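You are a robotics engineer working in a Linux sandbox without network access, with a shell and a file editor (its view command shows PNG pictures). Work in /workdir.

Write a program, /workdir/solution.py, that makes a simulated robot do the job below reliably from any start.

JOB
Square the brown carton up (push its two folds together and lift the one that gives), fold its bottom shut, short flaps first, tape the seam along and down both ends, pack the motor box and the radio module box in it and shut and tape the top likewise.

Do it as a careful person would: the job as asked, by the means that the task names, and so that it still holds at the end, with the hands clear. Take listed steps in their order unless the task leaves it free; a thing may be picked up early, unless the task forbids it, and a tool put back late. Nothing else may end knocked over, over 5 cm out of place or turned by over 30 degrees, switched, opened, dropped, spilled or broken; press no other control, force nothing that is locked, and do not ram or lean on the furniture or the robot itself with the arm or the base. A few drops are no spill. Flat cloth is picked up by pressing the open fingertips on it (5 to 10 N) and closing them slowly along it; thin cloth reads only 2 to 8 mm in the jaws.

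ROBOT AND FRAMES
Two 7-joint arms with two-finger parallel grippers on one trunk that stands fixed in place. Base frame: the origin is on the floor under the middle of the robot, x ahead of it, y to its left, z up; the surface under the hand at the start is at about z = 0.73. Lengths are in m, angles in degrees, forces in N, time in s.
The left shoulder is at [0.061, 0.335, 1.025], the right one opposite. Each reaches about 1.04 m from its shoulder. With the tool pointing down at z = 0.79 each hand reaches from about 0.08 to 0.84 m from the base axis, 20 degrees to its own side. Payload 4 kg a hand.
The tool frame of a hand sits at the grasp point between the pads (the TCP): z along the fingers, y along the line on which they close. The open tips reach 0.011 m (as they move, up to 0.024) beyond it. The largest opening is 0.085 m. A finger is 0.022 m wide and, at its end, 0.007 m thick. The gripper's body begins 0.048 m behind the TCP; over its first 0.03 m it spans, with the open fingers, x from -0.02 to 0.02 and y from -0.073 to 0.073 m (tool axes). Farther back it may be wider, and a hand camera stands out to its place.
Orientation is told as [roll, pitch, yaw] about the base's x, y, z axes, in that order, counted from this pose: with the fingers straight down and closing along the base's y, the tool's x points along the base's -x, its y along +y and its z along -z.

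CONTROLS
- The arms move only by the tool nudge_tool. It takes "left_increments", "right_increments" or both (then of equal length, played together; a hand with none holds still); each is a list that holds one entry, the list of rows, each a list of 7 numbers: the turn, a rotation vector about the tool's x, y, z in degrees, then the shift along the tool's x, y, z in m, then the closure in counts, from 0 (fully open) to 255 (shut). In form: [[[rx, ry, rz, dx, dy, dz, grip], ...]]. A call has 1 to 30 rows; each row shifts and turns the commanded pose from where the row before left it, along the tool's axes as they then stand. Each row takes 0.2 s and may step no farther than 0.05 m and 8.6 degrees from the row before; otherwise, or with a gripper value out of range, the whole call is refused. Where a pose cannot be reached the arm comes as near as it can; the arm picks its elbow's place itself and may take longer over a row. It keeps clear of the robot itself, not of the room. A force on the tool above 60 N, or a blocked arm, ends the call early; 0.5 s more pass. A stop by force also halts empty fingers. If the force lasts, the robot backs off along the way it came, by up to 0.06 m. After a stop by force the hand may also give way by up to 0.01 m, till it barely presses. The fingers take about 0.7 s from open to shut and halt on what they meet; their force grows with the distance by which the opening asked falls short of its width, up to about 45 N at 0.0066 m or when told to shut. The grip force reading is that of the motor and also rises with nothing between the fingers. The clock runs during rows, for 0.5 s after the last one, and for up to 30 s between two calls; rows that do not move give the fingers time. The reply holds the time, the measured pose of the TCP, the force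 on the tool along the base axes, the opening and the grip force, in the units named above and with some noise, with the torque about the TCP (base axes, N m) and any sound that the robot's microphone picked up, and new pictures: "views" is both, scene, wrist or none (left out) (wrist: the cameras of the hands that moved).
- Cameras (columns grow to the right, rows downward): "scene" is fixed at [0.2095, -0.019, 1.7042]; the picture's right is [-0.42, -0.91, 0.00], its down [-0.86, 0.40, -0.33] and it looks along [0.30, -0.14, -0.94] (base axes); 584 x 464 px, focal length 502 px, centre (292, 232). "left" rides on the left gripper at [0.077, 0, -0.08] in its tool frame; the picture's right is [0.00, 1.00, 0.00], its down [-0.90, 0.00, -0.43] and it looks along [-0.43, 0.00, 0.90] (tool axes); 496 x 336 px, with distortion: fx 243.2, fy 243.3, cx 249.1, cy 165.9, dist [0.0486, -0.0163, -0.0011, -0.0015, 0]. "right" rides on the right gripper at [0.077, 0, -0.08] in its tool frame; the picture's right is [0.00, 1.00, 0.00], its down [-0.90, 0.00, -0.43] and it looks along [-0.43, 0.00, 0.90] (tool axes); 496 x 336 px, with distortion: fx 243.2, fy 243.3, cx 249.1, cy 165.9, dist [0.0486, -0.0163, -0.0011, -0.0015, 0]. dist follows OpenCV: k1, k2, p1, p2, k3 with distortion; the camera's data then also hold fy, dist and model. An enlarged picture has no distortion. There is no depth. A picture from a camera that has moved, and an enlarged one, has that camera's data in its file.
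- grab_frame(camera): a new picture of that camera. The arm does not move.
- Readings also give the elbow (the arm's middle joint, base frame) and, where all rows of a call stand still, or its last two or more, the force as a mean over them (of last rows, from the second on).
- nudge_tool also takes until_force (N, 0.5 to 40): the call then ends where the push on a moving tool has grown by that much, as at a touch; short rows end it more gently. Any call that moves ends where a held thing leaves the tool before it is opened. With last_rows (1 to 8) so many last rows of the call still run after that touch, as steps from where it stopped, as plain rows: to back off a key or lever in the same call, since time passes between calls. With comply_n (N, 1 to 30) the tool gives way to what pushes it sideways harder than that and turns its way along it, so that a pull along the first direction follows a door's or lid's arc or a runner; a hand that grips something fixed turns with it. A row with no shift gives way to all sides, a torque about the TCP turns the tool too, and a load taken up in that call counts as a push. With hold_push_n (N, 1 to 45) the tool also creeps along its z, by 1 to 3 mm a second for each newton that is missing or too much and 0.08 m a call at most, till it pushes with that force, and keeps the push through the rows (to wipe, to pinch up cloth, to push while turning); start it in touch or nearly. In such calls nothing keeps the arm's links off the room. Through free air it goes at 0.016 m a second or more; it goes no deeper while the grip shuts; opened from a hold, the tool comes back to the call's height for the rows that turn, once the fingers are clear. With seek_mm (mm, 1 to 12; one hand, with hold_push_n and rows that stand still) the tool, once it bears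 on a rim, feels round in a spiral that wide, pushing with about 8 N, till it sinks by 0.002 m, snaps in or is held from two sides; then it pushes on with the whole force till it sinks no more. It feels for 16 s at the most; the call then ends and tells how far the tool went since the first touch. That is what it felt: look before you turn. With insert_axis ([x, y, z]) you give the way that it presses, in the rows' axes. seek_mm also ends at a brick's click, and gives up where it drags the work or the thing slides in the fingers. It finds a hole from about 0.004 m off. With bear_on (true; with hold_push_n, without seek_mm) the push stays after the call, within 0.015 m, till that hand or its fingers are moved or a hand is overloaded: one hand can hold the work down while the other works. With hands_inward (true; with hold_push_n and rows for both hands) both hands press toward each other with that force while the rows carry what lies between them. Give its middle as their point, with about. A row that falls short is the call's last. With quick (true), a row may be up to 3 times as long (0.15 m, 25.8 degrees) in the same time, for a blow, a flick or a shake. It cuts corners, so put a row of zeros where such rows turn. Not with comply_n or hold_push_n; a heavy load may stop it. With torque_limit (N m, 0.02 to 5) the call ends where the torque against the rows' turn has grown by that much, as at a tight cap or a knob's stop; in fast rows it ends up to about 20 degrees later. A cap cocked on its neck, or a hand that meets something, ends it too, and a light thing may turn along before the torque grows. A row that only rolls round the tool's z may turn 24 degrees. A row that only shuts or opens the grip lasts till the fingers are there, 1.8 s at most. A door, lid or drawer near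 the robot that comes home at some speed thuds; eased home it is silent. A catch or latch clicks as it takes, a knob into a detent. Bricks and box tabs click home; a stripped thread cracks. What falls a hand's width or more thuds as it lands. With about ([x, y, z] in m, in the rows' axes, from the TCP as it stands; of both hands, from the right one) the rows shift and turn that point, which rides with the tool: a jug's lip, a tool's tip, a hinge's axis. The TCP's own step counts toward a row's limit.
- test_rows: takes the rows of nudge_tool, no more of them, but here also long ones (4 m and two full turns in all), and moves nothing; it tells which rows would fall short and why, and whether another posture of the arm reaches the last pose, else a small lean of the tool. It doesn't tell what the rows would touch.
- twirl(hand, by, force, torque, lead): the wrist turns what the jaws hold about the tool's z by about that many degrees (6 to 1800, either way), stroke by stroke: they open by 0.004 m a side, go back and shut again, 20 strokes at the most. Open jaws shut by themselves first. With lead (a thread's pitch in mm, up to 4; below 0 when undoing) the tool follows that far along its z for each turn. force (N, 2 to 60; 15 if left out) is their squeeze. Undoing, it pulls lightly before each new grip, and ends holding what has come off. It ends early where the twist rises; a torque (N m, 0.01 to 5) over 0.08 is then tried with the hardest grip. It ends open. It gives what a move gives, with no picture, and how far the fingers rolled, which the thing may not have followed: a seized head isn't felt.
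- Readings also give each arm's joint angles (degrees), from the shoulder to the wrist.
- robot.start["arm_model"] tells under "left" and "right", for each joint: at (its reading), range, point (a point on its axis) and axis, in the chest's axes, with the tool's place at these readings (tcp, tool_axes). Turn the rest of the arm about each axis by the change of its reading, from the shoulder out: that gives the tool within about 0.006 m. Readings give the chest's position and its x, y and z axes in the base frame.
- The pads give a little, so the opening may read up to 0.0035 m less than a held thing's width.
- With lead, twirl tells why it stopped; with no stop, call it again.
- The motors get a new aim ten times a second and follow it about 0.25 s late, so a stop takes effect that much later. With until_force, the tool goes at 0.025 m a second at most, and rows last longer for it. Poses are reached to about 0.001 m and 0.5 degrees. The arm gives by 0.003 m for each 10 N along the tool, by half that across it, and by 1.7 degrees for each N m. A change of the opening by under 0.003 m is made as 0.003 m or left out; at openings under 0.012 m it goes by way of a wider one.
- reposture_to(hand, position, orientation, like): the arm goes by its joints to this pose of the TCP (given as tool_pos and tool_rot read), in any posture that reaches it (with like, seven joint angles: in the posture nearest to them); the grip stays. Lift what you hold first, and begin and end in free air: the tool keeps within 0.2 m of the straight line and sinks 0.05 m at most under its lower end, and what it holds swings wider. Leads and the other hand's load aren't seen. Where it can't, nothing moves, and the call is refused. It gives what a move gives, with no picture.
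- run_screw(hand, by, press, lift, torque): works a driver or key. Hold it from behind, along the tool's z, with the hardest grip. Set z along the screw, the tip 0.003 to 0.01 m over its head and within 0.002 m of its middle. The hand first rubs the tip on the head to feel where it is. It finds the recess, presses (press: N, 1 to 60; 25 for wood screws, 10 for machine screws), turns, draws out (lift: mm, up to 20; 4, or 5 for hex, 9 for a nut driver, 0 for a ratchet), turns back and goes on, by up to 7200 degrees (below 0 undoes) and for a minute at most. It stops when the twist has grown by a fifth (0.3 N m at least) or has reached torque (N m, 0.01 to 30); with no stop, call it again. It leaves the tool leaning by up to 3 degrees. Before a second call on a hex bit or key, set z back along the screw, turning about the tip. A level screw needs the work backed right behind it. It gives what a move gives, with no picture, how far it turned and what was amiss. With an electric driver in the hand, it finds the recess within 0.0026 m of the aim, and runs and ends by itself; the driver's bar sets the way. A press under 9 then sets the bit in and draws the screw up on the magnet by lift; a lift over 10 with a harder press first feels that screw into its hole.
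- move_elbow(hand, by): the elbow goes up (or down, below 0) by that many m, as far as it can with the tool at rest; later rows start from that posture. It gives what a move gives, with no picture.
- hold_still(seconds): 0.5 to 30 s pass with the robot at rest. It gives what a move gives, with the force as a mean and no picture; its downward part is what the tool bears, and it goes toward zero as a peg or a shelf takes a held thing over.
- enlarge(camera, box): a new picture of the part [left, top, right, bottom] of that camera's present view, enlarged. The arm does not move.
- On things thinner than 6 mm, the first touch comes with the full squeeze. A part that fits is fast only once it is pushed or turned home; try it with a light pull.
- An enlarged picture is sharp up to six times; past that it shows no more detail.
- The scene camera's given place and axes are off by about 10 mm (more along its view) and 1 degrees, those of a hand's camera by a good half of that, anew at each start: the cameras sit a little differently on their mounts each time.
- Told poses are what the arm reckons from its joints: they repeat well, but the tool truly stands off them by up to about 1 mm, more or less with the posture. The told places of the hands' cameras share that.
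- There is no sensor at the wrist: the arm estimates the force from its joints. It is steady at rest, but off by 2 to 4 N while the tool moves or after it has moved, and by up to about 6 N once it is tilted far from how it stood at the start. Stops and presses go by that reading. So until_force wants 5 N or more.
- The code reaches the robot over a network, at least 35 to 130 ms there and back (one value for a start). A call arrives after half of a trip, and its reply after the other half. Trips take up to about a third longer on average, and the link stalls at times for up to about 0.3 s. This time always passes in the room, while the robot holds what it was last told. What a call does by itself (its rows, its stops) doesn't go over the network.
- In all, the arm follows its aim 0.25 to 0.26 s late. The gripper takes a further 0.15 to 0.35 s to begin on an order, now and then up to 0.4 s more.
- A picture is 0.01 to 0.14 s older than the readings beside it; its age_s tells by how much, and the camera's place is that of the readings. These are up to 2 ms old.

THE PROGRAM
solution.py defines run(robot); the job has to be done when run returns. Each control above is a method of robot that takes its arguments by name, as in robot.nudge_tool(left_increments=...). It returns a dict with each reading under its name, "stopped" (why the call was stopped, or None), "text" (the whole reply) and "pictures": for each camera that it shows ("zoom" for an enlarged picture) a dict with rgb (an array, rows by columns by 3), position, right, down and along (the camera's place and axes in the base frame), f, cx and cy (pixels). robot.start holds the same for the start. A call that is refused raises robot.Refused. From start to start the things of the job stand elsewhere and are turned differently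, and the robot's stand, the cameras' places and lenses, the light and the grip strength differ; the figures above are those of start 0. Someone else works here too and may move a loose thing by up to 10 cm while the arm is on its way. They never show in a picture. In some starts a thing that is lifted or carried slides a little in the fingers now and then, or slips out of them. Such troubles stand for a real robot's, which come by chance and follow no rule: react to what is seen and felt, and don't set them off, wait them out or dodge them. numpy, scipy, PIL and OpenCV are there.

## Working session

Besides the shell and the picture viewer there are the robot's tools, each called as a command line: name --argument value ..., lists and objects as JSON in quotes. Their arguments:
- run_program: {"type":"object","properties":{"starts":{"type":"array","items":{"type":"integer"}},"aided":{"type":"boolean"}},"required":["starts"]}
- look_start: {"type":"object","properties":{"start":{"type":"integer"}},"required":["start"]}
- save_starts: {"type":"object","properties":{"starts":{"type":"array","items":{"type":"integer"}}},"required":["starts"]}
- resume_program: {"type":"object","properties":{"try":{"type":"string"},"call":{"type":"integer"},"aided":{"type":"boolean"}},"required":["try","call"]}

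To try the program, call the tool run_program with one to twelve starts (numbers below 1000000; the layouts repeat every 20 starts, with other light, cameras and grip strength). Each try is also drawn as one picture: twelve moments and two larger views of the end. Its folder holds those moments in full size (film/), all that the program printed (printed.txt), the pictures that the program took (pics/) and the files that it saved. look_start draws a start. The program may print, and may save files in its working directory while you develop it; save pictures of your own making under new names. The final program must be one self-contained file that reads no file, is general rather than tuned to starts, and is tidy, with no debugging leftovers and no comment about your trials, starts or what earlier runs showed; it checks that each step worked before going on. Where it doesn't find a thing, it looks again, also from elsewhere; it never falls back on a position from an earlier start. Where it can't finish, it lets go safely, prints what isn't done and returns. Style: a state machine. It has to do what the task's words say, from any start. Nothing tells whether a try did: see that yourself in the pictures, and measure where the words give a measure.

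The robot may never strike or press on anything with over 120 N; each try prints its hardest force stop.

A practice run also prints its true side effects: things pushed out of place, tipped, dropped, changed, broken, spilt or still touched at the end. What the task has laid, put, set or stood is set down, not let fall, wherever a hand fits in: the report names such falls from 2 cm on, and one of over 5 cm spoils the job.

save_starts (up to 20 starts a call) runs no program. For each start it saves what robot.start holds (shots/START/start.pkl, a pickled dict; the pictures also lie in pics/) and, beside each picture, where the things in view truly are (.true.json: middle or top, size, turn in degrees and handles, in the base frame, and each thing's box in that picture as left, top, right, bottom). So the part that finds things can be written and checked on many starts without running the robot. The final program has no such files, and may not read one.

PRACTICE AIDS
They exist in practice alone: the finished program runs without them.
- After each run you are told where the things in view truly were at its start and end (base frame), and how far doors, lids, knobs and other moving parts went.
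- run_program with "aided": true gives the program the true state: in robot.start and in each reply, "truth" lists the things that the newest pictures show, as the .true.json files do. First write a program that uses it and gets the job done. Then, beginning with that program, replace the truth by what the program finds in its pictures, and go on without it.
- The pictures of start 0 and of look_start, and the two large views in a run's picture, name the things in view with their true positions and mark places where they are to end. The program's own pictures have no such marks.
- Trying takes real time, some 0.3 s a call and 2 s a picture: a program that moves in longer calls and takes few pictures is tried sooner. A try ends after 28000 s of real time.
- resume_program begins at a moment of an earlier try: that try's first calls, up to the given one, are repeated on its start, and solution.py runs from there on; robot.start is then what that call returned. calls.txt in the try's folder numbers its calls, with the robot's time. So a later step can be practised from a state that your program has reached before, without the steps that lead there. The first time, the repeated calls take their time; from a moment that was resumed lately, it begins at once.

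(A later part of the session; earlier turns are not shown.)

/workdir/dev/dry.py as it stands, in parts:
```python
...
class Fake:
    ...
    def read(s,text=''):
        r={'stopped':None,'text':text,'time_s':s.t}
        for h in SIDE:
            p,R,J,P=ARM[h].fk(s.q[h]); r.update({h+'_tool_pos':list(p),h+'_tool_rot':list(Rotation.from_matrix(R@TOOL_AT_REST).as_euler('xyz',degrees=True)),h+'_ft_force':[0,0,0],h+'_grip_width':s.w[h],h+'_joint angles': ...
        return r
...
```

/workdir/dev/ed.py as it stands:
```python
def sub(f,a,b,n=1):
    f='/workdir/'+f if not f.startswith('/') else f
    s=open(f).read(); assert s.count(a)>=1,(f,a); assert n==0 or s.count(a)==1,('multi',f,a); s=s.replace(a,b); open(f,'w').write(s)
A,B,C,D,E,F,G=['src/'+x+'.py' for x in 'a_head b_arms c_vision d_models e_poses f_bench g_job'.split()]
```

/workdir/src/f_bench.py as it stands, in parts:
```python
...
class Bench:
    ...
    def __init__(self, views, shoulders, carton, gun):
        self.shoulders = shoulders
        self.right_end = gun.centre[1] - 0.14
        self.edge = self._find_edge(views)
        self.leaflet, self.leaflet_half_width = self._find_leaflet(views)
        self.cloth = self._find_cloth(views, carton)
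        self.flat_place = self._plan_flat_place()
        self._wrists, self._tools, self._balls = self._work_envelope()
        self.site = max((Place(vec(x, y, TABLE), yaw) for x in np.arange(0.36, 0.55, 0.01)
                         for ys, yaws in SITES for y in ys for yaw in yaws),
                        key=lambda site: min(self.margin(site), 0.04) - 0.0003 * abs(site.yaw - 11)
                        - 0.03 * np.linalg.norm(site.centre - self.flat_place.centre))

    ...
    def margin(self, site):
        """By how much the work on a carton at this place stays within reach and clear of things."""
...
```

```bash
cd /workdir; sed -n 290,520p src/g_job.py; cat dev/hook.py; cat mk.sh; cat dev/sites.py; cat dev/all.sh
```

```text
        if sighting.kind is TUBE:
            shear = min(round(sighting.angles[0]), 88)
            flat = Place(self.carton.at(0, HALF_LENGTH * (1 - cosd(shear))), self.carton.yaw - 90)
        elif not flat.near(self.bench.flat_place, 0.025, 8):
            return State.ALIGN

        def lifting(angles):
            return [squaring_poses(flat, angle)["left"] for angle in angles]

        ready = squaring_poses(flat, shear, back=0.014)
        arms.rise(ready["left"].point[2] + 0.1)
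        arms.travel(both(lambda hand: ready[hand].shifted(0.1 * Z)))
        self.confirm(sighting)
        self.lower(both(lambda hand: ready[hand].shifted(0.008 * Z * (shear > 0))))
        arms.move(squaring_poses(flat, shear), step=0.003, rest=2)
        if not shear:
            arms.move(paths_of([squaring_poses(flat, angle) for angle in (0.3, 0.6, 1, 1.5, 2, 3, 4, 5, 6)]), rest=2)
        arms.move(paths_of([squaring_poses(flat, angle) for angle in np.linspace(max(shear, 7), 88, 44 - shear // 2 + 1)]), rest=2)
        away = squaring_poses(flat, 88, back=0.02)["right"]
        arms.move({"right": [away, away.shifted(0.1 * Z + 0.05 * flat.e), away.shifted(0.15 * Z + 0.2 * flat.e)]})
        arms.move({"left": lifting([*range(90, 131, 2), *range(131, 140)])}, rest=3)
        arms.move({"left": lifting(range(138, 89, -2))}, rest=3)
        arms.move({"left": arms.aim["left"].shifted(0.05 * Z)}, step=0.005)
        arms.rise(1.0)
        self.carton = Place(flat.at(HALF_LENGTH, 0), flat.yaw + 90)
        return State.STAND

    def stand(self):
        sighting = self.see_carton(TUBE, FLAT, *standing(False, [0], [0]))
        if sighting.kind is FLAT or sighting.angles[0] < 85 and sighting.kind is TUBE:
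            return State.SQUARE
        if sighting.kind is TUBE:
            offset = LONG_CREASE - 0.015
            self.carry_carton(self.carton.at(-offset, 0, HALF_LENGTH + CARD), MIDDLE[False] + offset, 90, TABLE + 0.2)
        return State.FOLD_SHORT

    def fold_short(self):
        arms = self.arms
        sighting = self.see_standing([0], [0, 60])
        top = self.carton.level(TOP[self.upright])

        def folding(*span):
            return both(lambda hand: [short_flap_pose(top, hand, angle) for angle in range(*span)])

        for hand in SIDE:
            arms.travel({hand: short_flap_pose(top, hand, -25).shifted(0.05 * Z)})
        self.confirm(sighting)
        self.lower(folding(-25, 88, 7))
        arms.move(folding(94, 123, 7), rest=2, touch=12)
        arms.move(folding(100, 51, -12))
        arms.rise(top.centre[2] + 0.1)
        return State.FOLD_LONG

    def fold_long(self):
        """Fold one long flap while the short ones are kept down, then the other, and press both flat."""
        arms = self.arms
        sighting = self.see_standing([0, 45], [60, 0])
        if sighting.angles[1::2].min() < FOLDED:
            return State.FOLD_SHORT
        top = self.carton.level(TOP[self.upright])
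        angles = {"right": sighting.angles[0], "left": sighting.angles[2]}
        start = both(lambda hand: long_flap_pose(top, hand, angles[hand]))

        def folding(hand, *span):
            return [long_flap_pose(top, hand, angle) for angle in np.linspace(*span)]

        def fold(hand):
            arms.move({hand: start[hand].shifted(0.05 * Z)})
            self.lower({hand: start[hand].shifted(0.014 * Z)})
            arms.move({hand: folding(hand, angles[hand], 68, 16)}, step=0.005, rest=1)

        arms.travel({"right": start["right"].shifted(0.06 * Z - 0.05 * top.n)})
        arms.travel({"left": keeping_pose(top, 0.11)})
        self.confirm(sighting)
        if max(angles.values()) < FOLDED:
            self.lower({"left": keeping_pose(top, -0.024)})
            fold("right")
            arms.move({"left": keeping_pose(top, 0.11)})
            fold("left")
        else:
            for hand in sorted(SIDE, key=angles.get, reverse=True):
                fold(hand)
        arms.move(both(lambda hand: folding(hand, 70, 95, 6)), rest=2)
        arms.move(both(lambda hand: folding(hand, 85, 45, 5)))
        arms.move(both(lambda hand: arms.aim[hand].shifted(0.1 * Z + 0.04 * SIDE[hand] * top.n)))
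        return State.TAPE

    def tape(self):
        sighting = self.see_standing([45, 90, 0], [70])
        if sighting.angles[::2].min() < FOLDED:
            return State.FOLD_LONG
        self.pick_gun()
        self.run_gun(sighting)
        self.return_gun()
        return State.CHECK_TAPE

    def measure_seat(self):
        """Look how the gun sits in the hand now, as against how it looked when it was gripped."""
        seen = seat_of_gun(*self.snap(["right"]), self.arms.measured("right"))
        self.first_seat = self.first_seat or seen
        self.seat = Seat(*(now - first + meant for now, first, meant in zip(seen, self.first_seat, GUN_SEAT)))

    def guide_gun(self, poses, step, turn=6.0, rest=0):
        self.arms.sweep({"right": [self.seat.hand(pose) for pose in poses]}, step, turn, rest)

    def pick_gun(self):
        arms = self.arms
        self.rest("left", work=self.carton.centre[1] + 0.05)
        gun = self.see([GUN], self.gun, lambda place, attempt: {"right": viewing(
            place.at(0, 0, 0.03), heading(100 - 30 * attempt), 25, 0.33)})
        views = self.look({"right": viewing(gun.place.at(0.03, 0, 0.03), gun.place.e, 8, 0.27)})
        closer = refine(views, GUN, gun.place)
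        self.gun = closer.place
        if closer.score < GOOD_FIT or not closer.place.near(gun.place, 0.008, 5):
            raise Setback("the tape gun has moved")
        way = self.bench.gun_way(self.gun, self.carton)
        grip = GUN_SEAT.hand(way[0])
        arms.travel({"right": grip.opened(GUN_OPENING).shifted(0.1 * Z)})
        self.confirm(closer, ["right"])
        self.take("right", grip.opened(GUN_HANDLE_WIDTH), GUN_OPENING, GUN.name)
        self.gun_rest, self.first_seat = self.gun_rest or self.gun, None
        self.measure_seat()
        self.guide_gun(way[1:], 0.02)

    def run_gun(self, sighting):
        """Lay one strip up the far wall, along the seam and down the near wall, and cut it."""
        arms, top = self.arms, self.carton.level(TOP[self.upright])

        def swing(*stations, **pace):
            self.guide_gun([gun_pose(top, *station) for station in stations], **pace)

        def roll(*stations, **pace):
            self.guide_gun([rolling_pose(top, *station) for station in stations], **pace)

        arms.travel({"left": viewing(top.centre, heading(85), 50, 0.4)})
        swing((0.125, PASSING_HEIGHT - top.centre[2], FAR_SLOPE, BESIDE), step=0.02)
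        self.confirm(sighting, ["left"])
        self.measure_seat()
        if abs(self.seat.droop - GUN_SEAT.droop) > 8 or np.linalg.norm(self.seat.slide - GUN_SEAT.slide) > 0.012:
            raise Setback("the tape gun has slid in the fingers")
        swing((0.125, PASSING_HEIGHT - top.centre[2], FAR_SLOPE), (0.124, -TAPE_LEG, FAR_SLOPE), step=0.02)
        arms.travel({"left": straddling_pose(top, 0.09)})
        arms.move({"left": straddling_pose(top, -0.01)}, step=0.006, rest=2)
        arms.heard.clear()
        roll((END_WALL, -TAPE_LEG, 0, FAR_SLOPE, 6), step=0.004, rest=2)
        roll((END_WALL, -0.005, 0, FAR_SLOPE, 7.5), (END_WALL, -0.003, 30, FAR_SLOPE, 4), step=0.005)
        if "rip" not in arms.heard:
            raise Setback("the tape did not take hold")
        swing((0.108, 0.012, FAR_SLOPE), (0.094, 0.0135, FAR_SLOPE), step=0.005)
        roll((0.089, 0, 90, FAR_SLOPE, 8), (0.04, 0, 90, FAR_SLOPE, 8), step=0.005, rest=2)
        arms.move({"left": [straddling_pose(top, 0.03), straddling_pose(top, 0.06).shifted(0.14 * top.n)]}, step=0.02)
        arms.travel({"left": steadying_pose(top, 0.04, 0.09)})
        arms.move({"left": [steadying_pose(top, 0.01), steadying_pose(top, -0.011)]}, step=0.005, rest=2)
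        roll(*[(along, 0, 90, np.interp(along, [-0.1, 0.04], [25, FAR_SLOPE]), 7)
               for along in np.linspace(0.03, -0.1, 14)], step=0.006, turn=3, rest=1)
        swing((-0.118, 0.006, 15), (-0.124, -0.002, NEAR_SLOPE), (-0.124, -0.01, NEAR_SLOPE), step=0.006, turn=3)
        roll((-END_WALL, -0.01, 180, NEAR_SLOPE, 7.5), step=0.004, rest=1)
        roll((-END_WALL, -TAPE_LEG, 180, NEAR_SLOPE, 8), step=0.005, rest=1)
        roll(*[(-END_WALL, -TAPE_LEG, 180, slope, 5) for slope in range(14, 57, 6)], step=0.012, turn=3, rest=1)
        swing((-0.135, -TAPE_LEG, 55), step=0.02)
        self.strips[self.upright] += 1

    def return_gun(self):
        arms, top = self.arms, self.carton.level(TOP[self.upright])
        way, hand = self.bench.gun_way(self.gun_rest, self.carton)[::-1], arms.aim["right"]
        if top.local(hand.point)[1] > BESIDE / 2:
            roller = hand.point + hand.axes @ self.seat.moved(ROLLER)
            arms.move({"right": hand.shifted(max(0, 0.07 - top.local(roller)[2]) * Z)}, step=0.02)
            self.guide_gun([gun_pose(top, 0.02, 0.07, 45, BESIDE), way[0]], 0.02)
        arms.rise(1.0, ["left"])
        self.measure_seat()
        nearest = np.argmin([np.linalg.norm(self.seat.hand(pose).wrist - arms.aim["right"].wrist) for pose in way[:-1]])
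        self.guide_gun(way[nearest:-1], 0.02)
        self.release("right", self.seat.hand(way[-1]).opened(GUN_OPENING))
        self.gun, self.gun_rest = self.gun_rest, None
        arms.rise(0.93, ["right"])

    def check_tape(self):
        """Go on when the flaps stay shut and the seam and both ends show tape."""
        if self.see_standing([90, 45], [90]).angles[::2].min() < SHUT_FLAP:
            return State.TAPE
        top = self.carton.level(TOP[self.upright])
        ends = both(lambda hand: end_for(top, hand))
        views = self.look(both(lambda hand: viewing(top.at(0, 0, -0.025) + END_WALL * ends[hand],
                                                    unit(ends[hand] + SIDE[hand] * top.n), 44, 0.22, 30)))
        stretches = [(np.linspace(top.at(-0.09, 0), top.at(0.09, 0), 19), Z)]
        stretches += [(np.linspace(top.at(0, 0, -0.01), top.at(0, 0, -0.036), 8) + END_WALL * end, end)
                      for end in ends.values()]
        if max(bare_share(views, points, normal, 0.048 * top.n) for points, normal in stretches) > 0.3:
            if self.strips[self.upright] < MOST_STRIPS:
                return State.TAPE
            self.doubts.append("tape both ends of the " + ("top" if self.upright else "bottom"))
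        return State.DONE if self.upright else State.TURN

    def turn(self):
        self.see_carton(*standing(False, [90], [90]))
        self.carry_carton(at_height(self.carton.centre, TOP[False] - 0.083), 0.083, 180, TABLE + 0.17)
        self.upright = True
        return State.PACK

    def pack(self):
        """Look what the carton holds, and set the next box down in its free half."""
        arms = self.arms
        sighting = self.see_standing([0], [0])
        arms.travel({"right": viewing(self.carton.at(0, 0, 0.08), heading(-60), 45, 0.42)})
        inside = contents(self.look({"left": viewing(self.carton.at(0, 0, 0.04), self.carton.n, 5, 0.33)}), self.carton)
        outside = [name for name in BOXES if name not in inside]
        if not outside:
            return State.FOLD_SHORT
        name = outside[0]
        grip = self.pick_box(name)
        if grip.axes[2, 2] > -0.99:
            self.park_box(name, grip)
            return State.PACK
        end = -1 if sum(inside.values()) > 0 else 1
        grip = self.regrip(grip, self.carton.at(end * SLOT, 0, CARTON_FLOOR), bearing(-end * self.carton.e))
        arms.travel({"left": arms.aim["left"].level(0.97)})
        arms.travel({"left": grip.level(0.97)})
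        self.confirm(sighting, ["right"])
        arms.move({"left": grip.level(0.97)})
        self.lower({"left": grip.shifted(0.025 * Z)})
        self.release("left", grip.opened(grip.width + 0.012))
        self.boxes[name] = Place(at_height(grip.point, TABLE), self.carton.yaw)
        arms.move({"left": arms.aim["left"].level(0.97)}, step=0.02)
        return State.PACK


def run(robot):
    Job(robot).run(State.SURVEY)


# ---- DEV HOOK
import pickle as _pk, traceback as _tb, time as _time, os as _os
np.set_printoptions(precision=3, suppress=True, linewidth=200)
_VERBOSE=True; _T={}; _LOG=[]; _N=[0]; _FRESH=set()
import sys as _sys, types as _types
_m=_types.ModuleType('sol'); _sys.modules['sol']=_m
for _c in (Place,Camera,Bench,Pose): _c.__module__='sol'; setattr(_m,_c.__name__,_c)
class _Spy:
    def __init__(s,r):
        s._r=r; s.start=dict(r.start); s.Refused=r.Refused; s.note(r.start)
        if s.start['time_s']>0.5:
            z=_pk.load(open('/workdir/shots/0/start.pkl','rb')); s.start.setdefault('arm_model',z['arm_model']); s.start.update(pictures=z['pictures'])
            s.start.setdefault('chest position',z['chest position'])
    def note(s,r):
        t=r.get('truth')
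        if t:
            t=t['things'] if isinstance(t,dict) else t
            _T.update({x['name']:x for x in t}); _FRESH.update(x['name'] for x in t)
    def __getattr__(s,n):
        def f(**k):
            _N[0]+=1; r=getattr(s._r,n)(**k); s.note(r)
            if r.get('time_s',0)>1700: raise _Abort()
            if n=='reposture_to': print(f'      [{_N[0]}] reposture',k['hand'],[int(q) for q in r[k['hand']+'_joint angles']])
            if n=='grab_frame': _LOG.append((_N[0],k['camera'],r['pictures'][k['camera']]))
            for l in r['text'].split('\n'):
                if 'short by' in l or (l.startswith('heard') and set(l[7:].split(', '))-{'rip'}): print(f'      [{_N[0]}]',l[:150])
            if r.get('stopped'): print(f'      [{_N[0]}] stop:',r['stopped'][:130])
            return r
        return f
def _truth(kind):
    if kind.name in BOXES: t=_T[kind.name]; return vec(*t['centre']),t['yaw'],90
    if kind is GUN: t=_T['red tape gun']; return vec(*t['centre'])+spin(Z,t['yaw'])@vec(-0.047,-0.017,0),t['yaw'],360
    t=_T['brown carton']
    if kind is FLAT: return vec(*t['centre'])+0.07*heading(t['yaw']),t['yaw'],360
    if 'brown carton back wall' in _T and 'brown carton back wall' in _FRESH: return (vec(*t['centre'])+vec(*_T['brown carton back wall']['centre']))/2,t['yaw'],90
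    return vec(*t['centre']),t['yaw'],90
def _flaps(): return ' '.join(sorted(''.join(w[0] for w in k.split()[2:]).upper()+f"{t['now']:.0f}" for k,t in _T.items() if 'now' in t and k in _FRESH))
_recognise=recognise
def recognise(views,kinds,place,radius=0.13):
    t0=_time.process_time(); s=_recognise(views,kinds,place,radius); e=''
    try: c,y,p=_truth(s.kind); e=f"err {(1000*(s.place.centre-c))[:2].round(1)} {wrap(s.place.yaw-y,p):.1f} "+(_flaps() if len(s.angles) and (s.score<0.8 or _VERBOSE) else '')
    except KeyError: pass
    print(f"   [{_N[0]}] saw {s.kind.name} {s.place.centre[:2]} {s.place.yaw:.1f} {s.angles.round(0)} q={s.score:.2f} moved {1000*np.linalg.norm(s.place.centre-place.centre):.0f} {e} ({_time.process_time()-t0:.1f}s)")
    _FRESH.clear(); return s
def _wrap_state(name):
    f=getattr(Job,name)
    def g(self):
        a=self.arms; print(f"   [{_N[0]}] t={a.reading['time_s']:.0f}",*[[int(q) for q in a.reading[h+'_joint angles']] for h in SIDE])
        try: _pk.dump({k:v for k,v in self.__dict__.items() if k not in('robot','arms')}|{'state':name},open(f'job_{_N[0]}.pkl','wb'))
        except Exception as e: print('pickle',e)
        try: r=f(self)
        except Setback as e:
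            _SETBACKS[0]+=1
            if _SETBACKS[0]>=_MAXSET: print('setback',e); raise _Abort()
            print('      at',[(x.name,x.lineno) for x in _tb.extract_tb(e.__traceback__)[1:4]],*[(a.measured(h).point,[int(q) for q in a.reading[h+'_joint angles']]) for h in SIDE]); raise
        if name=='survey':
            b=self.bench; print('   cams',*[(c.error*[1000,1000,1000,1,1,1,1]).round(1) for c in self.cameras.values()]); print(f'   edge {b.edge:.3f} leaflet',b.leaflet.centre[:2],b.leaflet.yaw,round(b.leaflet_half_width,3),'cloth',None if b.cloth is None else b.cloth.ravel(),'flat',b.flat_place.centre[:2],'site',b.site.centre[:2],b.site.yaw,round(b.margin(b.site),3))
        if name=='tape': print('   heard',{k:a.heard.count(k) for k in set(a.heard)})
        return r
    setattr(Job,name,g)
for _s in State:
    if hasattr(Job,_s.name.lower()): _wrap_state(_s.name.lower())
_run=run
def _show(a,tag=''):
    print('     ',tag,*[f"{h[0]} lag {(1000*a.lag(h)).round(1)} F {a.force(h).round(1)} w {a.measured(h).width}" for h in SIDE],_flaps())
def _resumed(robot,run,n):
    job=Job(robot); d=_pk.load(open(f'/workdir/runs/{run}/job_{n}.pkl','rb')); st=d.pop('state'); job.__dict__.update(d); _N[0]=n
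    if job.bench: job.arms.evasion=lambda hand,pose: job.bench.evasion(pose,hand=='right' and hand in job.arms.carrying)
    for h in SIDE:
        if job.arms.aim[h].width>0.083: job.arms.aim[h]=job.arms.aim[h].opened(OPEN)
    return job,State[st.upper()]
class _Abort(BaseException): pass
_SETBACKS=[0]; _MAXSET=6
def run(robot):
    out=_sys.stdout; _sys.stdout=open('log.txt','w',buffering=1)
    try:
        if 'experiment' in globals(): experiment(_Spy(robot))
        else: _run(_Spy(robot))
    except _Abort: print('ABORTED')
    except Exception: _tb.print_exc(file=_sys.stdout); print('CRASH',file=out)
    finally: _sys.stdout=out; _pk.dump(_LOG,open('views.pkl','wb')); _pk.dump(_ROWS,open('rows.pkl','wb'))
_move=Arms.move
def _move2(self,paths,step=0.04,turn=8.0,rest=0,touch=None):
    r=_move(self,paths,step,turn,rest,touch)
    if max(np.linalg.norm(self.lag(h)) for h in paths)>0.006 or max(np.linalg.norm(self.force(h)) for h in paths)>9:
        fr=_sys._getframe(1); fr.f_code.co_name!='sweep' and print(f'      [{_N[0]}] {fr.f_code.co_name}',*[f"{h[0]} lag {(1000*self.lag(h)).round(0)} F {self.force(h).round(0)}" for h in paths])
    return r
Arms.move=_move2
_still=still_there
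def still_there(views,sighting):
    ex=fo=0
    for view in views:
        o=Outline(view,sighting.solids); ex+=len(o.pixels); d=np.linalg.norm(view.position-np.vstack(sighting.solids),axis=1).min()
        o.snap(view.mask(sighting.kind.colours),round(0.007*view.focal[0]/max(d,0.1))); fo+=len(o.pixels)
    print(f'      [{_N[0]}] confirm {sighting.kind.name} {fo}/{ex}'); return _still(views,sighting)
_ROWS=[]; _play=Arms._play
def _play2(self,rows,limits):
    before={h:(tuple(self.aim[h]),self.reading[h+'_joint angles']) for h in SIDE}; _play(self,rows,limits)
    _ROWS.append((_N[0],before,[{h:tuple(p) for h,p in r.items()} for r in rows],{h:self.reading[h+'_joint angles'] for h in SIDE},self.reading['stopped']))
    for h in rows[0]:
        q=self.reading[h+'_joint angles']
        if self.reading[h+'_elbow'][2]<0.98 or abs(q[5])>112 or max(abs(q[i]) for i in(0,2,4,6))>168: print(f'      [{_N[0]}] joints',h,[int(x) for x in q],'elbow',self.reading[h+'_elbow'])
Arms._play=_play2

def _state(job,robot,tag,save=False):
    a=job.arms; top=job.carton.level(TOP[job.upright]); B=spin(Z,top.yaw); _FRESH.clear(); pic=robot.grab_frame(camera='scene')
    m=a.measured('right'); roller=top.local(m.point+m.axes@ROLLER); t=_T['brown carton']; c=top.local(vec(*t['centre']))
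    slope=math.degrees(math.atan2(-m.axes[2,0],m.axes[:,0]@top.e))
    print(tag,'roller',(1000*roller).round(1),round(slope,1),'FR',(a.force('right')@B).round(1),'M',(vec(*a.reading['right_moment'])@B).round(2),'FL',(a.force('left')@B).round(1),'wall',(1000*c).round(),t['yaw'],'gun',(1000*top.local(vec(*_T['red tape gun']['centre']))).round(),a.heard,_flaps() if save else ''); a.heard.clear()
_guide=Job.guide_gun
def _guide2(self,*p,**k):
    a=self.arms; n=len(a.heard); _guide(self,*p,**k); top=self.carton.level(TOP[self.upright]); B=spin(Z,top.yaw); m=a.measured('right'); G=m.axes@spin(Y,-self.seat.droop)
    print(f'        [{_N[0]}] roller',(1000*top.local(m.point+m.axes@self.seat.moved(ROLLER))).round(),round(math.degrees(math.atan2(-G[2,0],G[:,0]@top.e))),'FR',(a.force('right')@B).round(1),'Mz',round(vec(*a.reading['right_moment'])@G[:,2],2),'FL',(a.force('left')@B).round(0),'w',m.width,'J6',int(a.reading['right_joint angles'][5]),' '.join(a.heard[n:]))
Job.guide_gun=_guide2
_cont=contents
def contents(views,carton):
    r=_cont(views,carton); print('   inside',r,{n:(1000*carton.local(vec(*_T[n]['centre']))).round() for n in BOXES if n in _T}); return r

_seat=seat_of_gun
def seat_of_gun(view,hand):
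    s=_seat(view,hand); t=_T.get('red tape gun')
    print(f'      [{_N[0]}] seat',(1000*s.slide).round(1),round(s.droop,1),'roller',(1000*(s.moved(ROLLER)-GUN_SEAT.moved(ROLLER))).round(1),'true centre',t and (1000*(vec(*t['centre'])-hand.point)@hand.axes).round(1)); return s

def _legs(job,robot):
    job.see_carton(*standing(job.upright,[90,45],[90])); top=job.carton.level(TOP[job.upright]); ims=[]
    ends = both(lambda hand: end_for(top, hand))
    views = job.look(both(lambda hand: viewing(top.at(0, 0, -0.03) + 0.1 * ends[hand], unit(ends[hand] + 1.2 * SIDE[hand] * top.n), 58, 0.25)))
_bare=bare_share
def bare_share(views,points,normal,aside):
    r=_bare(views,points,normal,aside); o=[]
    for view in views:
        c=unit(view.position-points.mean(axis=0))@normal
        if c>0.2:
            px=view.project(points+np.outer([-1,-0.25,0.25,1],aside)[:,None]); tan=np.where(view.sample(view.hidden,px,1)>0,np.nan,view.sample(view.chroma,px).sum(axis=2))
            o.append(f'cos {c:.2f} '+str((np.fmax(tan[1],tan[2])-np.fmin(tan[0],tan[3]))[::3].round(2)))
    print('      bare',round(r,2),*o); return r
#!/bin/bash
cd /workdir; cat src/*.py "$@" > solution.py; python3 -m py_compile solution.py
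import sys
a=sys.argv; sys.argv=['x']; __name__='x'
exec(open('/workdir/dev/dry.py').read())
for i in range(20):
    T=truth(i); ts=T.get('folded orange t-shirt',{'centre':[0.44,0.27,0]})['centre']
    t=T.get('carton leaflet',{'centre':[ts[0]+0.32,ts[1]-0.55,0],'yaw':-90}); lf=Place(at_height(vec(*t['centre'])-0.0975*heading(t['yaw']+90),TABLE),t['yaw']+90)
    g=T.get('red tape gun',{'centre':[ts[0]+0.05,ts[1]-0.87,0],'yaw':10})
    class B(Bench):
        _find_edge=staticmethod(lambda v: ts[0]-0.2); _find_leaflet=staticmethod(lambda v:(lf,0.22))
        _find_cloth=staticmethod(lambda v,c: np.array([[ts[0]-0.115,ts[1]-0.125],[ts[0]+0.105,ts[1]+0.38]]))
    b=B([],Arms(FakeRobot(i)).shoulder,None,Place(vec(*g['centre']),0))
    print(i,'T',np.round(ts[:2],2),'foot',lf.centre[:2].round(2),round(lf.yaw),'end %.2f wall %.2f'%(b.right_end,ts[1]-1.06),'flat',b.flat_place.centre[:2].round(2),'site',b.site.centre[:2].round(2),b.site.yaw,round(b.margin(b.site),3),'near far clear edge wall J6',(1000*np.array(b.parts)).round())
cd /workdir; (python3 dev/dry.py -r $1 0 1 2 3 4 5 6 7 8 9 > /tmp/a.txt &  python3 dev/dry.py -r $1 10 11 12 13 14 15 16 17 18 19 > /tmp/b.txt; wait); cat /tmp/a.txt /tmp/b.txt | grep -v 'T rJ6hi=117$' | sed 's/: site.*calls=[0-9]* \[\]//' | cut -c1-150 | awk '/^==/{h=$0;if(length($0)>8){print;h=""};next}{if(h)print h;h="";print}'
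```

```bash
cd /workdir; python3 dev/sites.py; bash dev/all.sh 3; cat dev/dry.py | head -120
```

```text
0 T [0.49 0.27] foot [ 0.73 -0.28] -4 end -0.77 wall -0.79 flat [ 0.46 -0.12] site [ 0.51 -0.13] 5 0.032 near far clear edge wall J6 [ 36.  64.  36. 115. 154.  32.]
1 T [0.39 0.32] foot [ 0.62 -0.23] -7 end -0.67 wall -0.74 flat [ 0.46 -0.07] site [ 0.42 -0.15] 14 0.016 near far clear edge wall J6 [ 26. 100.  16. 117.  21.  17.]
2 T [0.54 0.37] foot [ 0.76 -0.18] 0 end -0.64 wall -0.69 flat [ 0.49 -0.02] site [ 0.51 -0.04] 11 0.04 near far clear edge wall J6 [ 40.  56.  49.  60. 121.  41.]
3 T [0.39 0.32] foot [ 0.63 -0.09] -10 end -0.66 wall -0.74 flat [ 0.45 -0.07] site [ 0.46 -0.12] 11 0.021 near far clear edge wall J6 [ 23.  86.  21. 160.  61.  25.]
4 T [0.44 0.32] foot [ 0.7 -0.3] 6 end -0.67 wall -0.74 flat [ 0.46 -0.07] site [ 0.49 -0.08] 11 0.032 near far clear edge wall J6 [ 32.  67.  38. 140. 108.  33.]
5 T [0.44 0.42] foot [ 0.65 -0.13] 10 end -0.62 wall -0.64 flat [0.46 0.03] site [ 0.46 -0.05] 17 0.028 near far clear edge wall J6 [ 37.  63.  28. 105.  98.  30.]
6 T [0.39 0.42] foot [ 0.67 -0.16] 2 end -0.57 wall -0.64 flat [0.46 0.03] site [ 0.46 -0.03] 17 0.033 near far clear edge wall J6 [ 33.  65.  33. 155.  73.  34.]
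7 T [0.39 0.42] foot [ 0.55 -0.13] 1 end -0.63 wall -0.64 flat [0.39 0.03] site [0.42 0.17] 4 0.002 near far clear edge wall J6 [  4. 153.   2. 126. 309.  29.]
8 T [0.44 0.27] foot [ 0.63 -0.19] -3 end -0.79 wall -0.79 flat [ 0.46 -0.12] site [ 0.45 -0.13] 11 0.02 near far clear edge wall J6 [ 21.  91.  20. 100. 177.  24.]
9 T [0.54 0.47] foot [ 0.76 -0.08] 0 end -0.54 wall -0.59 flat [0.49 0.08] site [0.51 0.06] 11 0.043 near far clear edge wall J6 [ 43.  61.  49.  60. 123.  63.]
10 T [0.49 0.32] foot [ 0.77 -0.2 ] -1 end -0.72 wall -0.74 flat [ 0.46 -0.07] site [ 0.54 -0.09] 5 0.041 near far clear edge wall J6 [ 49.  47.  46. 145. 145.  41.]
11 T [0.49 0.32] foot [ 0.73 -0.29] -4 end -0.70 wall -0.74 flat [ 0.46 -0.07] site [ 0.54 -0.09] 5 0.041 near far clear edge wall J6 [ 49.  47.  46. 145. 128.  41.]
12 T [0.49 0.42] foot [ 0.76 -0.05] 5 end -0.51 wall -0.64 flat [0.46 0.03] site [0.51 0.01] 11 0.04 near far clear edge wall J6 [ 41.  56.  49. 110.  40.  53.]
13 T [0.49 0.37] foot [ 0.73 -0.11] -11 end -0.57 wall -0.69 flat [ 0.46 -0.02] site [ 0.5  -0.05] 11 0.036 near far clear edge wall J6 [ 37.  59.  36. 100.  39.  40.]
14 T [0.44 0.47] foot [0.64 0.04] 11 end -0.54 wall -0.59 flat [0.45 0.08] site [0.46 0.02] 20 0.039 near far clear edge wall J6 [ 41.  50.  39. 103. 101.  40.]
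15 T [0.54 0.32] foot [ 0.76 -0.23] 0 end -0.69 wall -0.74 flat [ 0.49 -0.07] site [ 0.54 -0.09] 5 0.041 near far clear edge wall J6 [ 49.  47.  46.  95. 117.  41.]
16 T [0.44 0.47] foot [ 0.69 -0.03] 3 end -0.48 wall -0.59 flat [0.46 0.08] site [0.49 0.06] 14 0.04 near far clear edge wall J6 [ 40.  60.  45. 137.  64.  58.]
17 T [0.49 0.37] foot [ 0.71 -0.18] 0 end -0.58 wall -0.69 flat [ 0.46 -0.02] site [ 0.51 -0.04] 11 0.041 near far clear edge wall J6 [ 47.  49.  48. 110.  65.  41.]
18 T [0.39 0.27] foot [ 0.61 -0.28] 0 end -0.76 wall -0.79 flat [ 0.46 -0.12] site [ 0.44 -0.14] 11 0.02 near far clear edge wall J6 [ 20.  95.  22. 140. 136.  22.]
19 T [0.49 0.37] foot [ 0.74 -0.26] -2 end -0.62 wall -0.69 flat [ 0.46 -0.02] site [ 0.51 -0.04] 11 0.04 near far clear edge wall J6 [ 40.  55.  49. 110.  98.  42.]
== 0
     U.tape:383/return_gun:458/guide_gun:393 rJ6hi=117
== 1
     tape:382/run_gun:425/swing:419/guide_gun:393 rJ6hi=117
     tape:383/return_gun:458/guide_gun:393 rJ6hi=117
     U.tape:382/run_gun:425/swing:419/guide_gun:393 rJ6hi=117
== 3
     tape:382/run_gun:425/swing:419/guide_gun:393 rJ6hi=117
     tape:383/return_gun:457 rJ6hi=117
     tape:383/return_gun:458/guide_gun:393 rJ6hi=117
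     U.tape:382/run_gun:425/swing:419/guide_gun:393 rJ6hi=117
     U.tape:382/run_gun:430/swing:419/guide_gun:393 rleaf/cloth=3
== 4
     U.tape:382/run_gun:425/swing:419/guide_gun:393 rJ6hi=117
     U.tape:383/return_gun:458/guide_gun:393 rJ6hi=117
== 5
     tape:382/run_gun:425/swing:419/guide_gun:393 rJ6hi=117
     tape:383/return_gun:458/guide_gun:393 rJ6hi=117
     U.tape:382/run_gun:425/swing:419/guide_gun:393 rJ6hi=117
     U.tape:383/return_gun:458/guide_gun:393 rJ6hi=117
== 6
     U.tape:382/run_gun:425/swing:419/guide_gun:393 rJ6hi=117 rleaf/cloth=0
     U.tape:383/return_gun:458/guide_gun:393 rJ6hi=117
== 7
     fold_short:337/lower:141 arms=14
     fold_short:338 arms=15
     fold_short:339 arms=14
     tape:381/pick_gun:412/guide_gun:393 rleaf/cloth=3
     tape:383/return_gun:462/guide_gun:393 rleaf/cloth=3
     turn:486/carry_carton:178 lleaf/cloth=2
     turn:486/carry_carton:180 lleaf/cloth=2
     U.tape:381/pick_gun:412/guide_gun:393 rleaf/cloth=3
     U.tape:383/return_gun:462/guide_gun:393 rleaf/cloth=3
== 8
     tape:382/run_gun:425/swing:419/guide_gun:393 rJ6hi=117
     U.tape:382/run_gun:425/swing:419/guide_gun:393 rJ6hi=117
== 10
     tape:383/return_gun:458/guide_gun:393 rJ6hi=117
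     U.tape:382/run_gun:425/swing:419/guide_gun:393 rJ6hi=117
     U.tape:383/return_gun:458/guide_gun:393 rJ6hi=117
== 11
     fold_short:337/lower:141 lJ4lo=2 arms=7
     fold_short:338 arms=7
     fold_short:339 arms=7
     U.tape:382/run_gun:425/swing:419/guide_gun:393 rJ6hi=117
== 12
     fold_short:337/lower:141 arms=13
     fold_short:338 arms=14
     fold_short:339 arms=13
== 13
     U.tape:382/run_gun:425/swing:419/guide_gun:393 rJ6hi=117
== 14
     tape:382/run_gun:425/swing:419/guide_gun:393 rJ6hi=117
     U.tape:382/run_gun:425/swing:419/guide_gun:393 rJ6hi=117
== 15
     fold_short:337/lower:141 arms=12
     fold_short:338 arms=12
     fold_short:339 arms=12
     tape:383/return_gun:458/guide_gun:393 rJ6hi=117
== 16
     fold_short:340 arms=14
== 18
     tape:381/pick_gun:412/guide_gun:393 rleaf/cloth=3
     tape:382/run_gun:425/swing:419/guide_gun:393 rJ6hi=117
     tape:383/return_gun:458/guide_gun:393 rJ6hi=117
     tape:383/return_gun:462/guide_gun:393 rleaf/cloth=3
     U.tape:381/pick_gun:412/guide_gun:393 rleaf/cloth=1
     U.tape:382/run_gun:425/swing:419/guide_gun:393 rJ6hi=117
     U.tape:383/return_gun:462/guide_gun:393 rleaf/cloth=1
"""kinematic dry run: python3 dev/dry.py [-v] [-r seed] layouts..."""
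import sys,io,contextlib,inspect,warnings; warnings.simplefilter("ignore")
_argv=sys.argv[1:]; sys.argv=sys.argv[:1]
exec(open('/workdir/dev/ik.py').read().split("if __name__")[0])
VERB='-v' in _argv; SEED=int(_argv[_argv.index('-r')+1]) if '-r' in _argv else None
def truth(i):
    T={}
    for f in glob.glob(f'/workdir/shots/{i}/pics/*.true.json'):
        for t in json.load(open(f))['things']:
            if t['name']=='folded orange t-shirt' and t['centre'][2]<0.75: continue
            T[t['name']]=t
    for f in glob.glob(f'/workdir/runs/04[45]_start{i}/log.pkl'):
        for x in pickle.load(open(f,'rb')):
            for t in things(x[3] or []):
                if t['name']=='folded orange t-shirt' and t['centre'][2]<0.75: continue
                T.setdefault(t['name'],t)
    return T
def seg(a,b,n): return a+np.linspace(0,1,n)[:,None]*(b-a)
def body(h,q,gun):
    tcp,R,J,P=ARM[h].fk(q); pose=Pose(tcp,R,0)
    links=np.vstack([np.column_stack([seg(P[1],P[3],8),np.full(8,0.05)]),np.column_stack([seg(P[3],P[5],7),np.full(7,0.045)]),np.column_stack([seg(P[5],tcp-0.13*R[:,2],4),np.full(4,0.045)])])
    hand=balls_of(pose,np.array([(0,0,0,0.02),(0,0.045,-0.06,0.022),(0,-0.045,-0.06,0.022),(0.077,0,-0.08,0.025)]))
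    if gun: hand=np.vstack([hand,balls_of(pose,np.array([(*GUN_SEAT.moved(ROLL),0.05),(*GUN_SEAT.moved(ROLLER),0.02)]))])
    return links,hand
class Fake:
    class Refused(Exception): pass
    def __init__(s,i):
        s.start=FakeRobot(i).start; s.q={h:vec(*s.start[h+'_joint angles']) for h in SIDE}; s.cmd={h:ARM[h].fk(s.q[h])[:2] for h in SIDE}; s.w={h:OPEN for h in SIDE}; s.t=0; s.notes={}; s.job=None; s.calls=0
        s.start=dict(s.start,**s.read()); s.hold=None
    def read(s,text=''):
        r={'stopped':None,'text':text,'time_s':s.t}
        for h in SIDE:
            p,R,J,P=ARM[h].fk(s.q[h]); r.update({h+'_tool_pos':list(p),h+'_tool_rot':list(Rotation.from_matrix(R@TOOL_AT_REST).as_euler('xyz',degrees=True)),h+'_ft_force':[0,0,0],h+'_grip_width':s.w[h],h+'_joint angles':list(s.q[h]),h+'_elbow':list(P[3])})
        return r
    def where(s):
        f=sys._getframe(); out=[]
        while f:
            if 'g_job' in f.f_code.co_filename and f.f_code.co_name not in('run','<lambda>','see','look','see_carton'): out.append(f'{f.f_code.co_name}:{f.f_lineno}')
            if f.f_code.co_name=='travel': out.append('T')
            f=f.f_back
        return ('U.' if s.job.upright else '')+'/'.join(out[::-1])
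    def note(s,w,what,v,worse=min):
        k=(w,what); s.notes[k]=worse(s.notes.get(k,v),v)
    def check(s,w,hands):
        B={h:body(h,s.q[h],h=='right' and h in s.job.arms.carrying) for h in SIDE}; A={h:np.vstack(B[h]) for h in SIDE}
        d=(np.linalg.norm(A['left'][:,None,:3]-A['right'][None,:,:3],axis=2)-A['left'][:,3:]-A['right'][:,3]).min()
        if d<0.015: s.note(w,'arms',round(d*1000))
        for h in hands:
            q=s.q[h]; L,H=B[h]; n=h[0]
            if q[5]<5: s.note(w,n+'J6',round(q[5]))
            if q[5]>116.5: s.note(w,n+'J6hi',round(q[5]),max)
            if q[3]<12: s.note(w,n+'J4lo',round(q[3]))
            if q[3]>144: s.note(w,n+'J4hi',round(q[3]),max)
            if q[1]<-10: s.note(w,n+'J2',round(q[1]))
            for j in(0,2,4,6):
                if abs(q[j])>(168 if j>2 else 125): s.note(w,f'{n}J{j+1}',round(abs(q[j])),max)
            if L[7,2]<0.98: s.note(w,n+'elbow',round(L[7,2],2))
            d=(L[:,2]-L[:,3]).min()-TABLE
            if d<0.02: s.note(w,n+'table',round(d*1000))
            d=(A[h][:,1]-A[h][:,3]).min()-s.wall
            if d<0.02: s.note(w,n+'wall',round(d*1000))
            d=s.bench.clearance(A[h])
            if d<0.005: s.note(w,n+'leaf/cloth',round(d*1000))
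            for name,(pl,half) in s.obstacles().items():
                C=A[h] if '/T' in w else np.vstack([L,H[3:4]]) if name=='carton' else L
                d=(np.linalg.norm(np.maximum(np.abs(pl.local(C[:,:3]))-half,0),axis=1)-C[:,3]).min()
                if d<(-0.014 if 'roll:' in w else 0) and not (name=='carton' and 'pack' in w and h=='left' and '/T' not in w): s.note(w,n+name,round(d*1000))
    def obstacles(s):
        o={}; j=s.job
        if s.height: o['carton']=(j.carton.level(TABLE),vec(*s.height))
        if j.gun is not None and 'right' not in j.arms.carrying: o['gun']=(Place(j.gun.at(0.045,0),j.gun.yaw),vec(0.155,0.06,0.058))
        if 'left' not in j.arms.carrying:
            for n,p in j.boxes.items():
                if np.linalg.norm((p.centre-j.carton.centre)[:2])>0.07: o[n[:5]]=(p,vec(*BOXES[n][1])*[0.5,0.5,1])
        return o
    def nudge_tool(s,until_force=None,**k):
        rows={h[:-11]:v[0] for h,v in k.items()}; w=s.where(); text=''; s.calls+=1
        for i in range(len(next(iter(rows.values())))):
            for h,rr in rows.items():
                r=vec(*rr[i]); assert np.linalg.norm(r[:3])<=8.6 and np.linalg.norm(r[3:6])<=0.05,(w,r)
                p,R=s.cmd[h]; new=(p+R@r[3:6],turned(R,r[:3]))
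                if np.abs(r[:6]).max()>1e-9: s.q[h]=follow(h,s.q[h],s.cmd[h],[new],sub=2 if min(abs(s.q[h][5]),s.q[h][3])<25 else 1)
                s.cmd[h]=new; s.w[h]=OPEN*(1-r[6]/255); t,Rt,_,_=ARM[h].fk(s.q[h])
                e=np.linalg.norm(t-new[0]); a=np.linalg.norm(turn_between(Rt,new[1]))
                if e>0.002 or a>1.5: s.note(w,h[0]+'SHORT',round(max(e*1000,a)),max)
            s.t+=0.2; s.check(w,rows)
        s.t+=0.6
        if VERB: print(f'{w:60s}',*[f"{h[0]}{[int(x) for x in s.q[h]]}" for h in rows],file=sys.stderr)
        r=s.read('heard: rip'); f=sys._getframe()
        while f:
            if f.f_code.co_name=='take': r[f.f_locals['hand']+'_grip_width']=f.f_locals['grip'].width
            f=f.f_back
        return r
    def move_elbow(s,hand,by):
        q=s.q[hand]; z0=ARM[hand].fk(q)[3][3,2]; w=s.where()
        for _ in range(300):
            t,R,J,P=ARM[hand].fk(q); n=np.linalg.svd(J)[2][-1]; dz=ARM[hand].fk(q+n)[3][3,2]-P[3,2]
            q2=ARM[hand].solve(q+1.5*n*np.sign(dz*by),*s.cmd[hand]); z=ARM[hand].fk(q2)[3][3,2]
            if (z-P[3,2])*np.sign(by)<2e-5 or abs(z-z0)>abs(by): break
            q=s.q[hand]=q2; s.check(w,[hand])
        s.t+=3; s.calls+=1
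        if VERB: print(f'{w:60s} elbow',hand[0],[int(x) for x in q],file=sys.stderr)
        return s.read()
    def reposture_to(s,hand,position,orientation,like):
        R=Rotation.from_euler('xyz',orientation,degrees=True).as_matrix()@TOOL_AT_REST; q0=s.q[hand]; p0=s.cmd[hand][0]; w=s.where(); p=vec(*position)
        q=ARM[hand].solve(vec(*like),p,R,it=30); s.cmd[hand]=(p,R); dev=0
        for u in np.linspace(0,1,20):
            s.q[hand]=q0+u*(q-q0); t=ARM[hand].fk(s.q[hand])[0]; dev=max(dev,np.linalg.norm(seg(p0,p,20)-t,axis=1).min())
        s.note(w,hand[0]+'REPOSTURE',round(dev,2),max); s.t+=4
        return s.read()
def dry(i):
    global seat_of_gun,contents,recognise,refine,spot,still_there,flat_by_slits,bare_share,Bench
    T=truth(i); rb=Fake(i); job=rb.job=Job(rb); rng=np.random.default_rng(SEED and SEED*100+i); noise=0 if SEED is None else 1
    ts=T.get('folded orange t-shirt',{'centre':[0.44,0.27,0]})['centre']; rb.wall=ts[1]-1.06; rb.height=None
    def at(c,yaw): return Place(vec(c[0],c[1],TABLE)+noise*vec(*rng.normal(0,0.008,2),0),yaw+noise*rng.normal(0,3))
    t=T['brown carton']; P={FLAT.name:at(vec(*t['centre'])+0.07*heading(t['yaw']),t['yaw'])}
    for n in BOXES: P[n]=at(T[n]['centre'],T[n]['yaw'])
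    t=T.get('red tape gun',{'centre':[ts[0]+0.05,ts[1]-0.87,0],'yaw':10}); P[GUN.name]=at(vec(*t['centre'])+spin(Z,t['yaw'])@vec(-0.047,-0.017,0),t['yaw'])
    t=T.get('carton leaflet',{'centre':[ts[0]+0.32,ts[1]-0.55,0],'yaw':-90}); lf=Place(at_height(vec(*t['centre'])-0.0975*heading(t['yaw']+90),TABLE),t['yaw']+90)
    B=globals().setdefault('_Bench',Bench)
```

```bash
cd /workdir; python3 - <<'E'
exec(open('/workdir/dev/ed.py').read())
sub(F,"min(self.margin(site), 0.04) - 0.0003 * abs(site.yaw - 11)","min(self.margin(site), 0.03) - 0.0005 * abs(site.yaw - 14)")
E
python3 dev/sites.py | cut -d' ' -f1,16-; bash dev/all.sh 3 | grep -v 'rJ6hi=117$'
```

```text
0 0.46 -0.12] site [ 0.51 -0.13] 5 0.032 near far clear edge wall J6 [ 36.  64.  36. 115. 154.  32.]
1 0.46 -0.07] site [ 0.42 -0.15] 14 0.016 near far clear edge wall J6 [ 26. 100.  16. 117.  21.  17.]
2 0.49 -0.02] site [ 0.49 -0.02] 14 0.032 near far clear edge wall J6 [ 37.  59.  32.  37. 146.  41.]
3 0.45 -0.07] site [ 0.46 -0.12] 11 0.021 near far clear edge wall J6 [ 23.  86.  21. 160.  61.  25.]
4 0.46 -0.07] site [ 0.47 -0.07] 14 0.03 near far clear edge wall J6 [ 30.  71.  32. 117. 123.  31.]
5 0.03] site [ 0.46 -0.05] 17 0.028 near far clear edge wall J6 [ 37.  63.  28. 105.  98.  30.]
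6 0.03] site [ 0.46 -0.01] 17 0.03 near far clear edge wall J6 [ 30.  67.  32. 155.  93.  39.]
7 0.03] site [0.42 0.17] 4 0.002 near far clear edge wall J6 [  4. 153.   2. 126. 309.  29.]
8 0.46 -0.12] site [ 0.43 -0.13] 14 0.02 near far clear edge wall J6 [ 24.  94.  26.  77. 166.  20.]
9 0.08] site [0.49 0.06] 14 0.037 near far clear edge wall J6 [ 40.  60.  51.  37. 128.  58.]
10 [ 0.46 -0.07] site [ 0.47 -0.07] 14 0.03 near far clear edge wall J6 [ 36.  65.  32.  67. 176.  30.]
11 0.46 -0.07] site [ 0.47 -0.07] 14 0.03 near far clear edge wall J6 [ 36.  65.  32.  67. 159.  30.]
12 0.03] site [0.48 0.03] 14 0.03 near far clear edge wall J6 [30. 67. 32. 77. 65. 52.]
13 0.46 -0.02] site [ 0.48 -0.02] 14 0.032 near far clear edge wall J6 [32. 64. 32. 77. 74. 41.]
14 site [0.46 0.06] 17 0.029 near far clear edge wall J6 [ 29.  69.  31. 105. 134.  54.]
15 0.49 -0.07] site [ 0.49 -0.07] 14 0.029 near far clear edge wall J6 [ 54.  45.  32.  37. 148.  29.]
16 0.08] site [0.48 0.06] 14 0.031 near far clear edge wall J6 [ 31.  70.  51. 127.  64.  58.]
17 0.46 -0.02] site [ 0.48 -0.02] 14 0.032 near far clear edge wall J6 [34. 62. 32. 77. 90. 41.]
18 0.46 -0.12] site [ 0.44 -0.14] 11 0.02 near far clear edge wall J6 [ 20.  95.  22. 140. 136.  22.]
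19 0.46 -0.02] site [ 0.49 -0.02] 14 0.032 near far clear edge wall J6 [ 37.  59.  32.  87. 123.  41.]
== 0
== 1
== 3
     U.tape:382/run_gun:430/swing:419/guide_gun:393 rleaf/cloth=3
== 4
== 5
== 6
== 7
     stand:323/carry_carton:181 rwall=10
     stand:323/carry_carton:183/rest:122/T rwall=-3
     tape:382/run_gun:445/swing:419/guide_gun:393 rwall=-6
     U.tape:381/pick_gun:412/guide_gun:393 rwall=8
     U.tape:382/run_gun:430/swing:419/guide_gun:393 rleaf/cloth=1
     U.tape:382/run_gun:434/roll:422/guide_gun:393 rleaf/cloth=4
     U.tape:382/run_gun:443/roll:422/guide_gun:393 rwall=13
     U.tape:382/run_gun:445/swing:419/guide_gun:393 rwall=-43
     U.tape:382/run_gun:446/roll:422/guide_gun:393 rwall=-41
     U.tape:382/run_gun:447/roll:422/guide_gun:393 rwall=-38
     U.tape:382/run_gun:448/roll:422/guide_gun:393 rwall=-33
== 8
== 10
== 11
== 12
== 13
== 14
     tape:382/run_gun:441/T arms=13
== 17
== 18
     tape:381/pick_gun:412/guide_gun:393 rleaf/cloth=3
     tape:383/return_gun:462/guide_gun:393 rleaf/cloth=3
     U.tape:381/pick_gun:412/guide_gun:393 rleaf/cloth=1
     U.tape:383/return_gun:462/guide_gun:393 rleaf/cloth=1
```

```bash
cd /workdir; python3 - <<'E'
exec(open('/workdir/dev/ed.py').read())
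sub(F,"""min(self.margin(site), 0.03) - 0.0005 * abs(site.yaw - 14)
                        - 0.03 * np""","""min(self.margin(site), 0.029) - 0.0002 * abs(site.yaw - 14)
                        - 0.01 * np""")
E
python3 dev/sites.py | sed 's/.*site//' | cat -n | awk '{$1=$1-1;print}'; bash dev/all.sh 3 | grep -v 'rJ6hi=117$' | grep -v '^== [0-9]*$' 
```

```text
0 [ 0.5 -0.14] 5 0.03 near far clear edge wall J6 [ 32. 70. 46. 105. 144. 30.]
1 [ 0.42 -0.15] 14 0.016 near far clear edge wall J6 [ 26. 100. 16. 117. 21. 17.]
2 [ 0.49 -0.02] 14 0.032 near far clear edge wall J6 [ 37. 59. 32. 37. 146. 41.]
3 [ 0.45 -0.14] 11 0.022 near far clear edge wall J6 [ 25. 89. 27. 150. 37. 22.]
4 [ 0.47 -0.07] 14 0.03 near far clear edge wall J6 [ 30. 71. 32. 117. 123. 31.]
5 [ 0.46 -0.05] 17 0.028 near far clear edge wall J6 [ 37. 63. 28. 105. 98. 30.]
6 [0.46 0. ] 17 0.029 near far clear edge wall J6 [ 29. 67. 32. 155. 103. 41.]
7 [0.42 0.17] 4 0.002 near far clear edge wall J6 [ 4. 153. 2. 126. 309. 29.]
8 [ 0.46 -0.16] 8 0.022 near far clear edge wall J6 [ 26. 88. 22. 112. 144. 22.]
9 [0.49 0.06] 14 0.037 near far clear edge wall J6 [ 40. 60. 51. 37. 128. 58.]
10 [ 0.47 -0.07] 14 0.03 near far clear edge wall J6 [ 36. 65. 32. 67. 176. 30.]
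11 [ 0.47 -0.07] 14 0.03 near far clear edge wall J6 [ 36. 65. 32. 67. 159. 30.]
12 [0.48 0.03] 14 0.03 near far clear edge wall J6 [30. 67. 32. 77. 65. 52.]
13 [ 0.48 -0.02] 14 0.032 near far clear edge wall J6 [32. 64. 32. 77. 74. 41.]
14 [0.46 0.06] 17 0.029 near far clear edge wall J6 [ 29. 69. 31. 105. 134. 54.]
15 [ 0.49 -0.07] 14 0.029 near far clear edge wall J6 [ 54. 45. 32. 37. 148. 29.]
16 [0.48 0.06] 14 0.031 near far clear edge wall J6 [ 31. 70. 51. 127. 64. 58.]
17 [ 0.48 -0.02] 14 0.032 near far clear edge wall J6 [34. 62. 32. 77. 90. 41.]
18 [ 0.44 -0.14] 11 0.02 near far clear edge wall J6 [ 20. 95. 22. 140. 136. 22.]
19 [ 0.48 -0.03] 14 0.029 near far clear edge wall J6 [ 29. 68. 42. 77. 113. 39.]
     U.tape:382/run_gun:425/swing:419/guide_gun:393 rJ6hi=117 rleaf/cloth=-1
     fold_short:337/lower:141 arms=14
     fold_short:338 arms=15
     fold_short:339 arms=14
     tape:381/pick_gun:412/guide_gun:393 rleaf/cloth=3
     tape:383/return_gun:462/guide_gun:393 rleaf/cloth=3
     turn:486/carry_carton:178 lleaf/cloth=2
     turn:486/carry_carton:180 lleaf/cloth=2
     U.tape:381/pick_gun:412/guide_gun:393 rleaf/cloth=3
     U.tape:383/return_gun:462/guide_gun:393 rleaf/cloth=3
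     tape:382/run_gun:441/T arms=13
     tape:381/pick_gun:412/guide_gun:393 rleaf/cloth=3
     tape:383/return_gun:462/guide_gun:393 rleaf/cloth=3
     U.tape:381/pick_gun:412/guide_gun:393 rleaf/cloth=1
     U.tape:383/return_gun:462/guide_gun:393 rleaf/cloth=1
```

```bash
cd /workdir; rm -rf bak/src_075; cp -r src bak/src_075; ./mk.sh dev/hook.py
```

```text
(no output)
```

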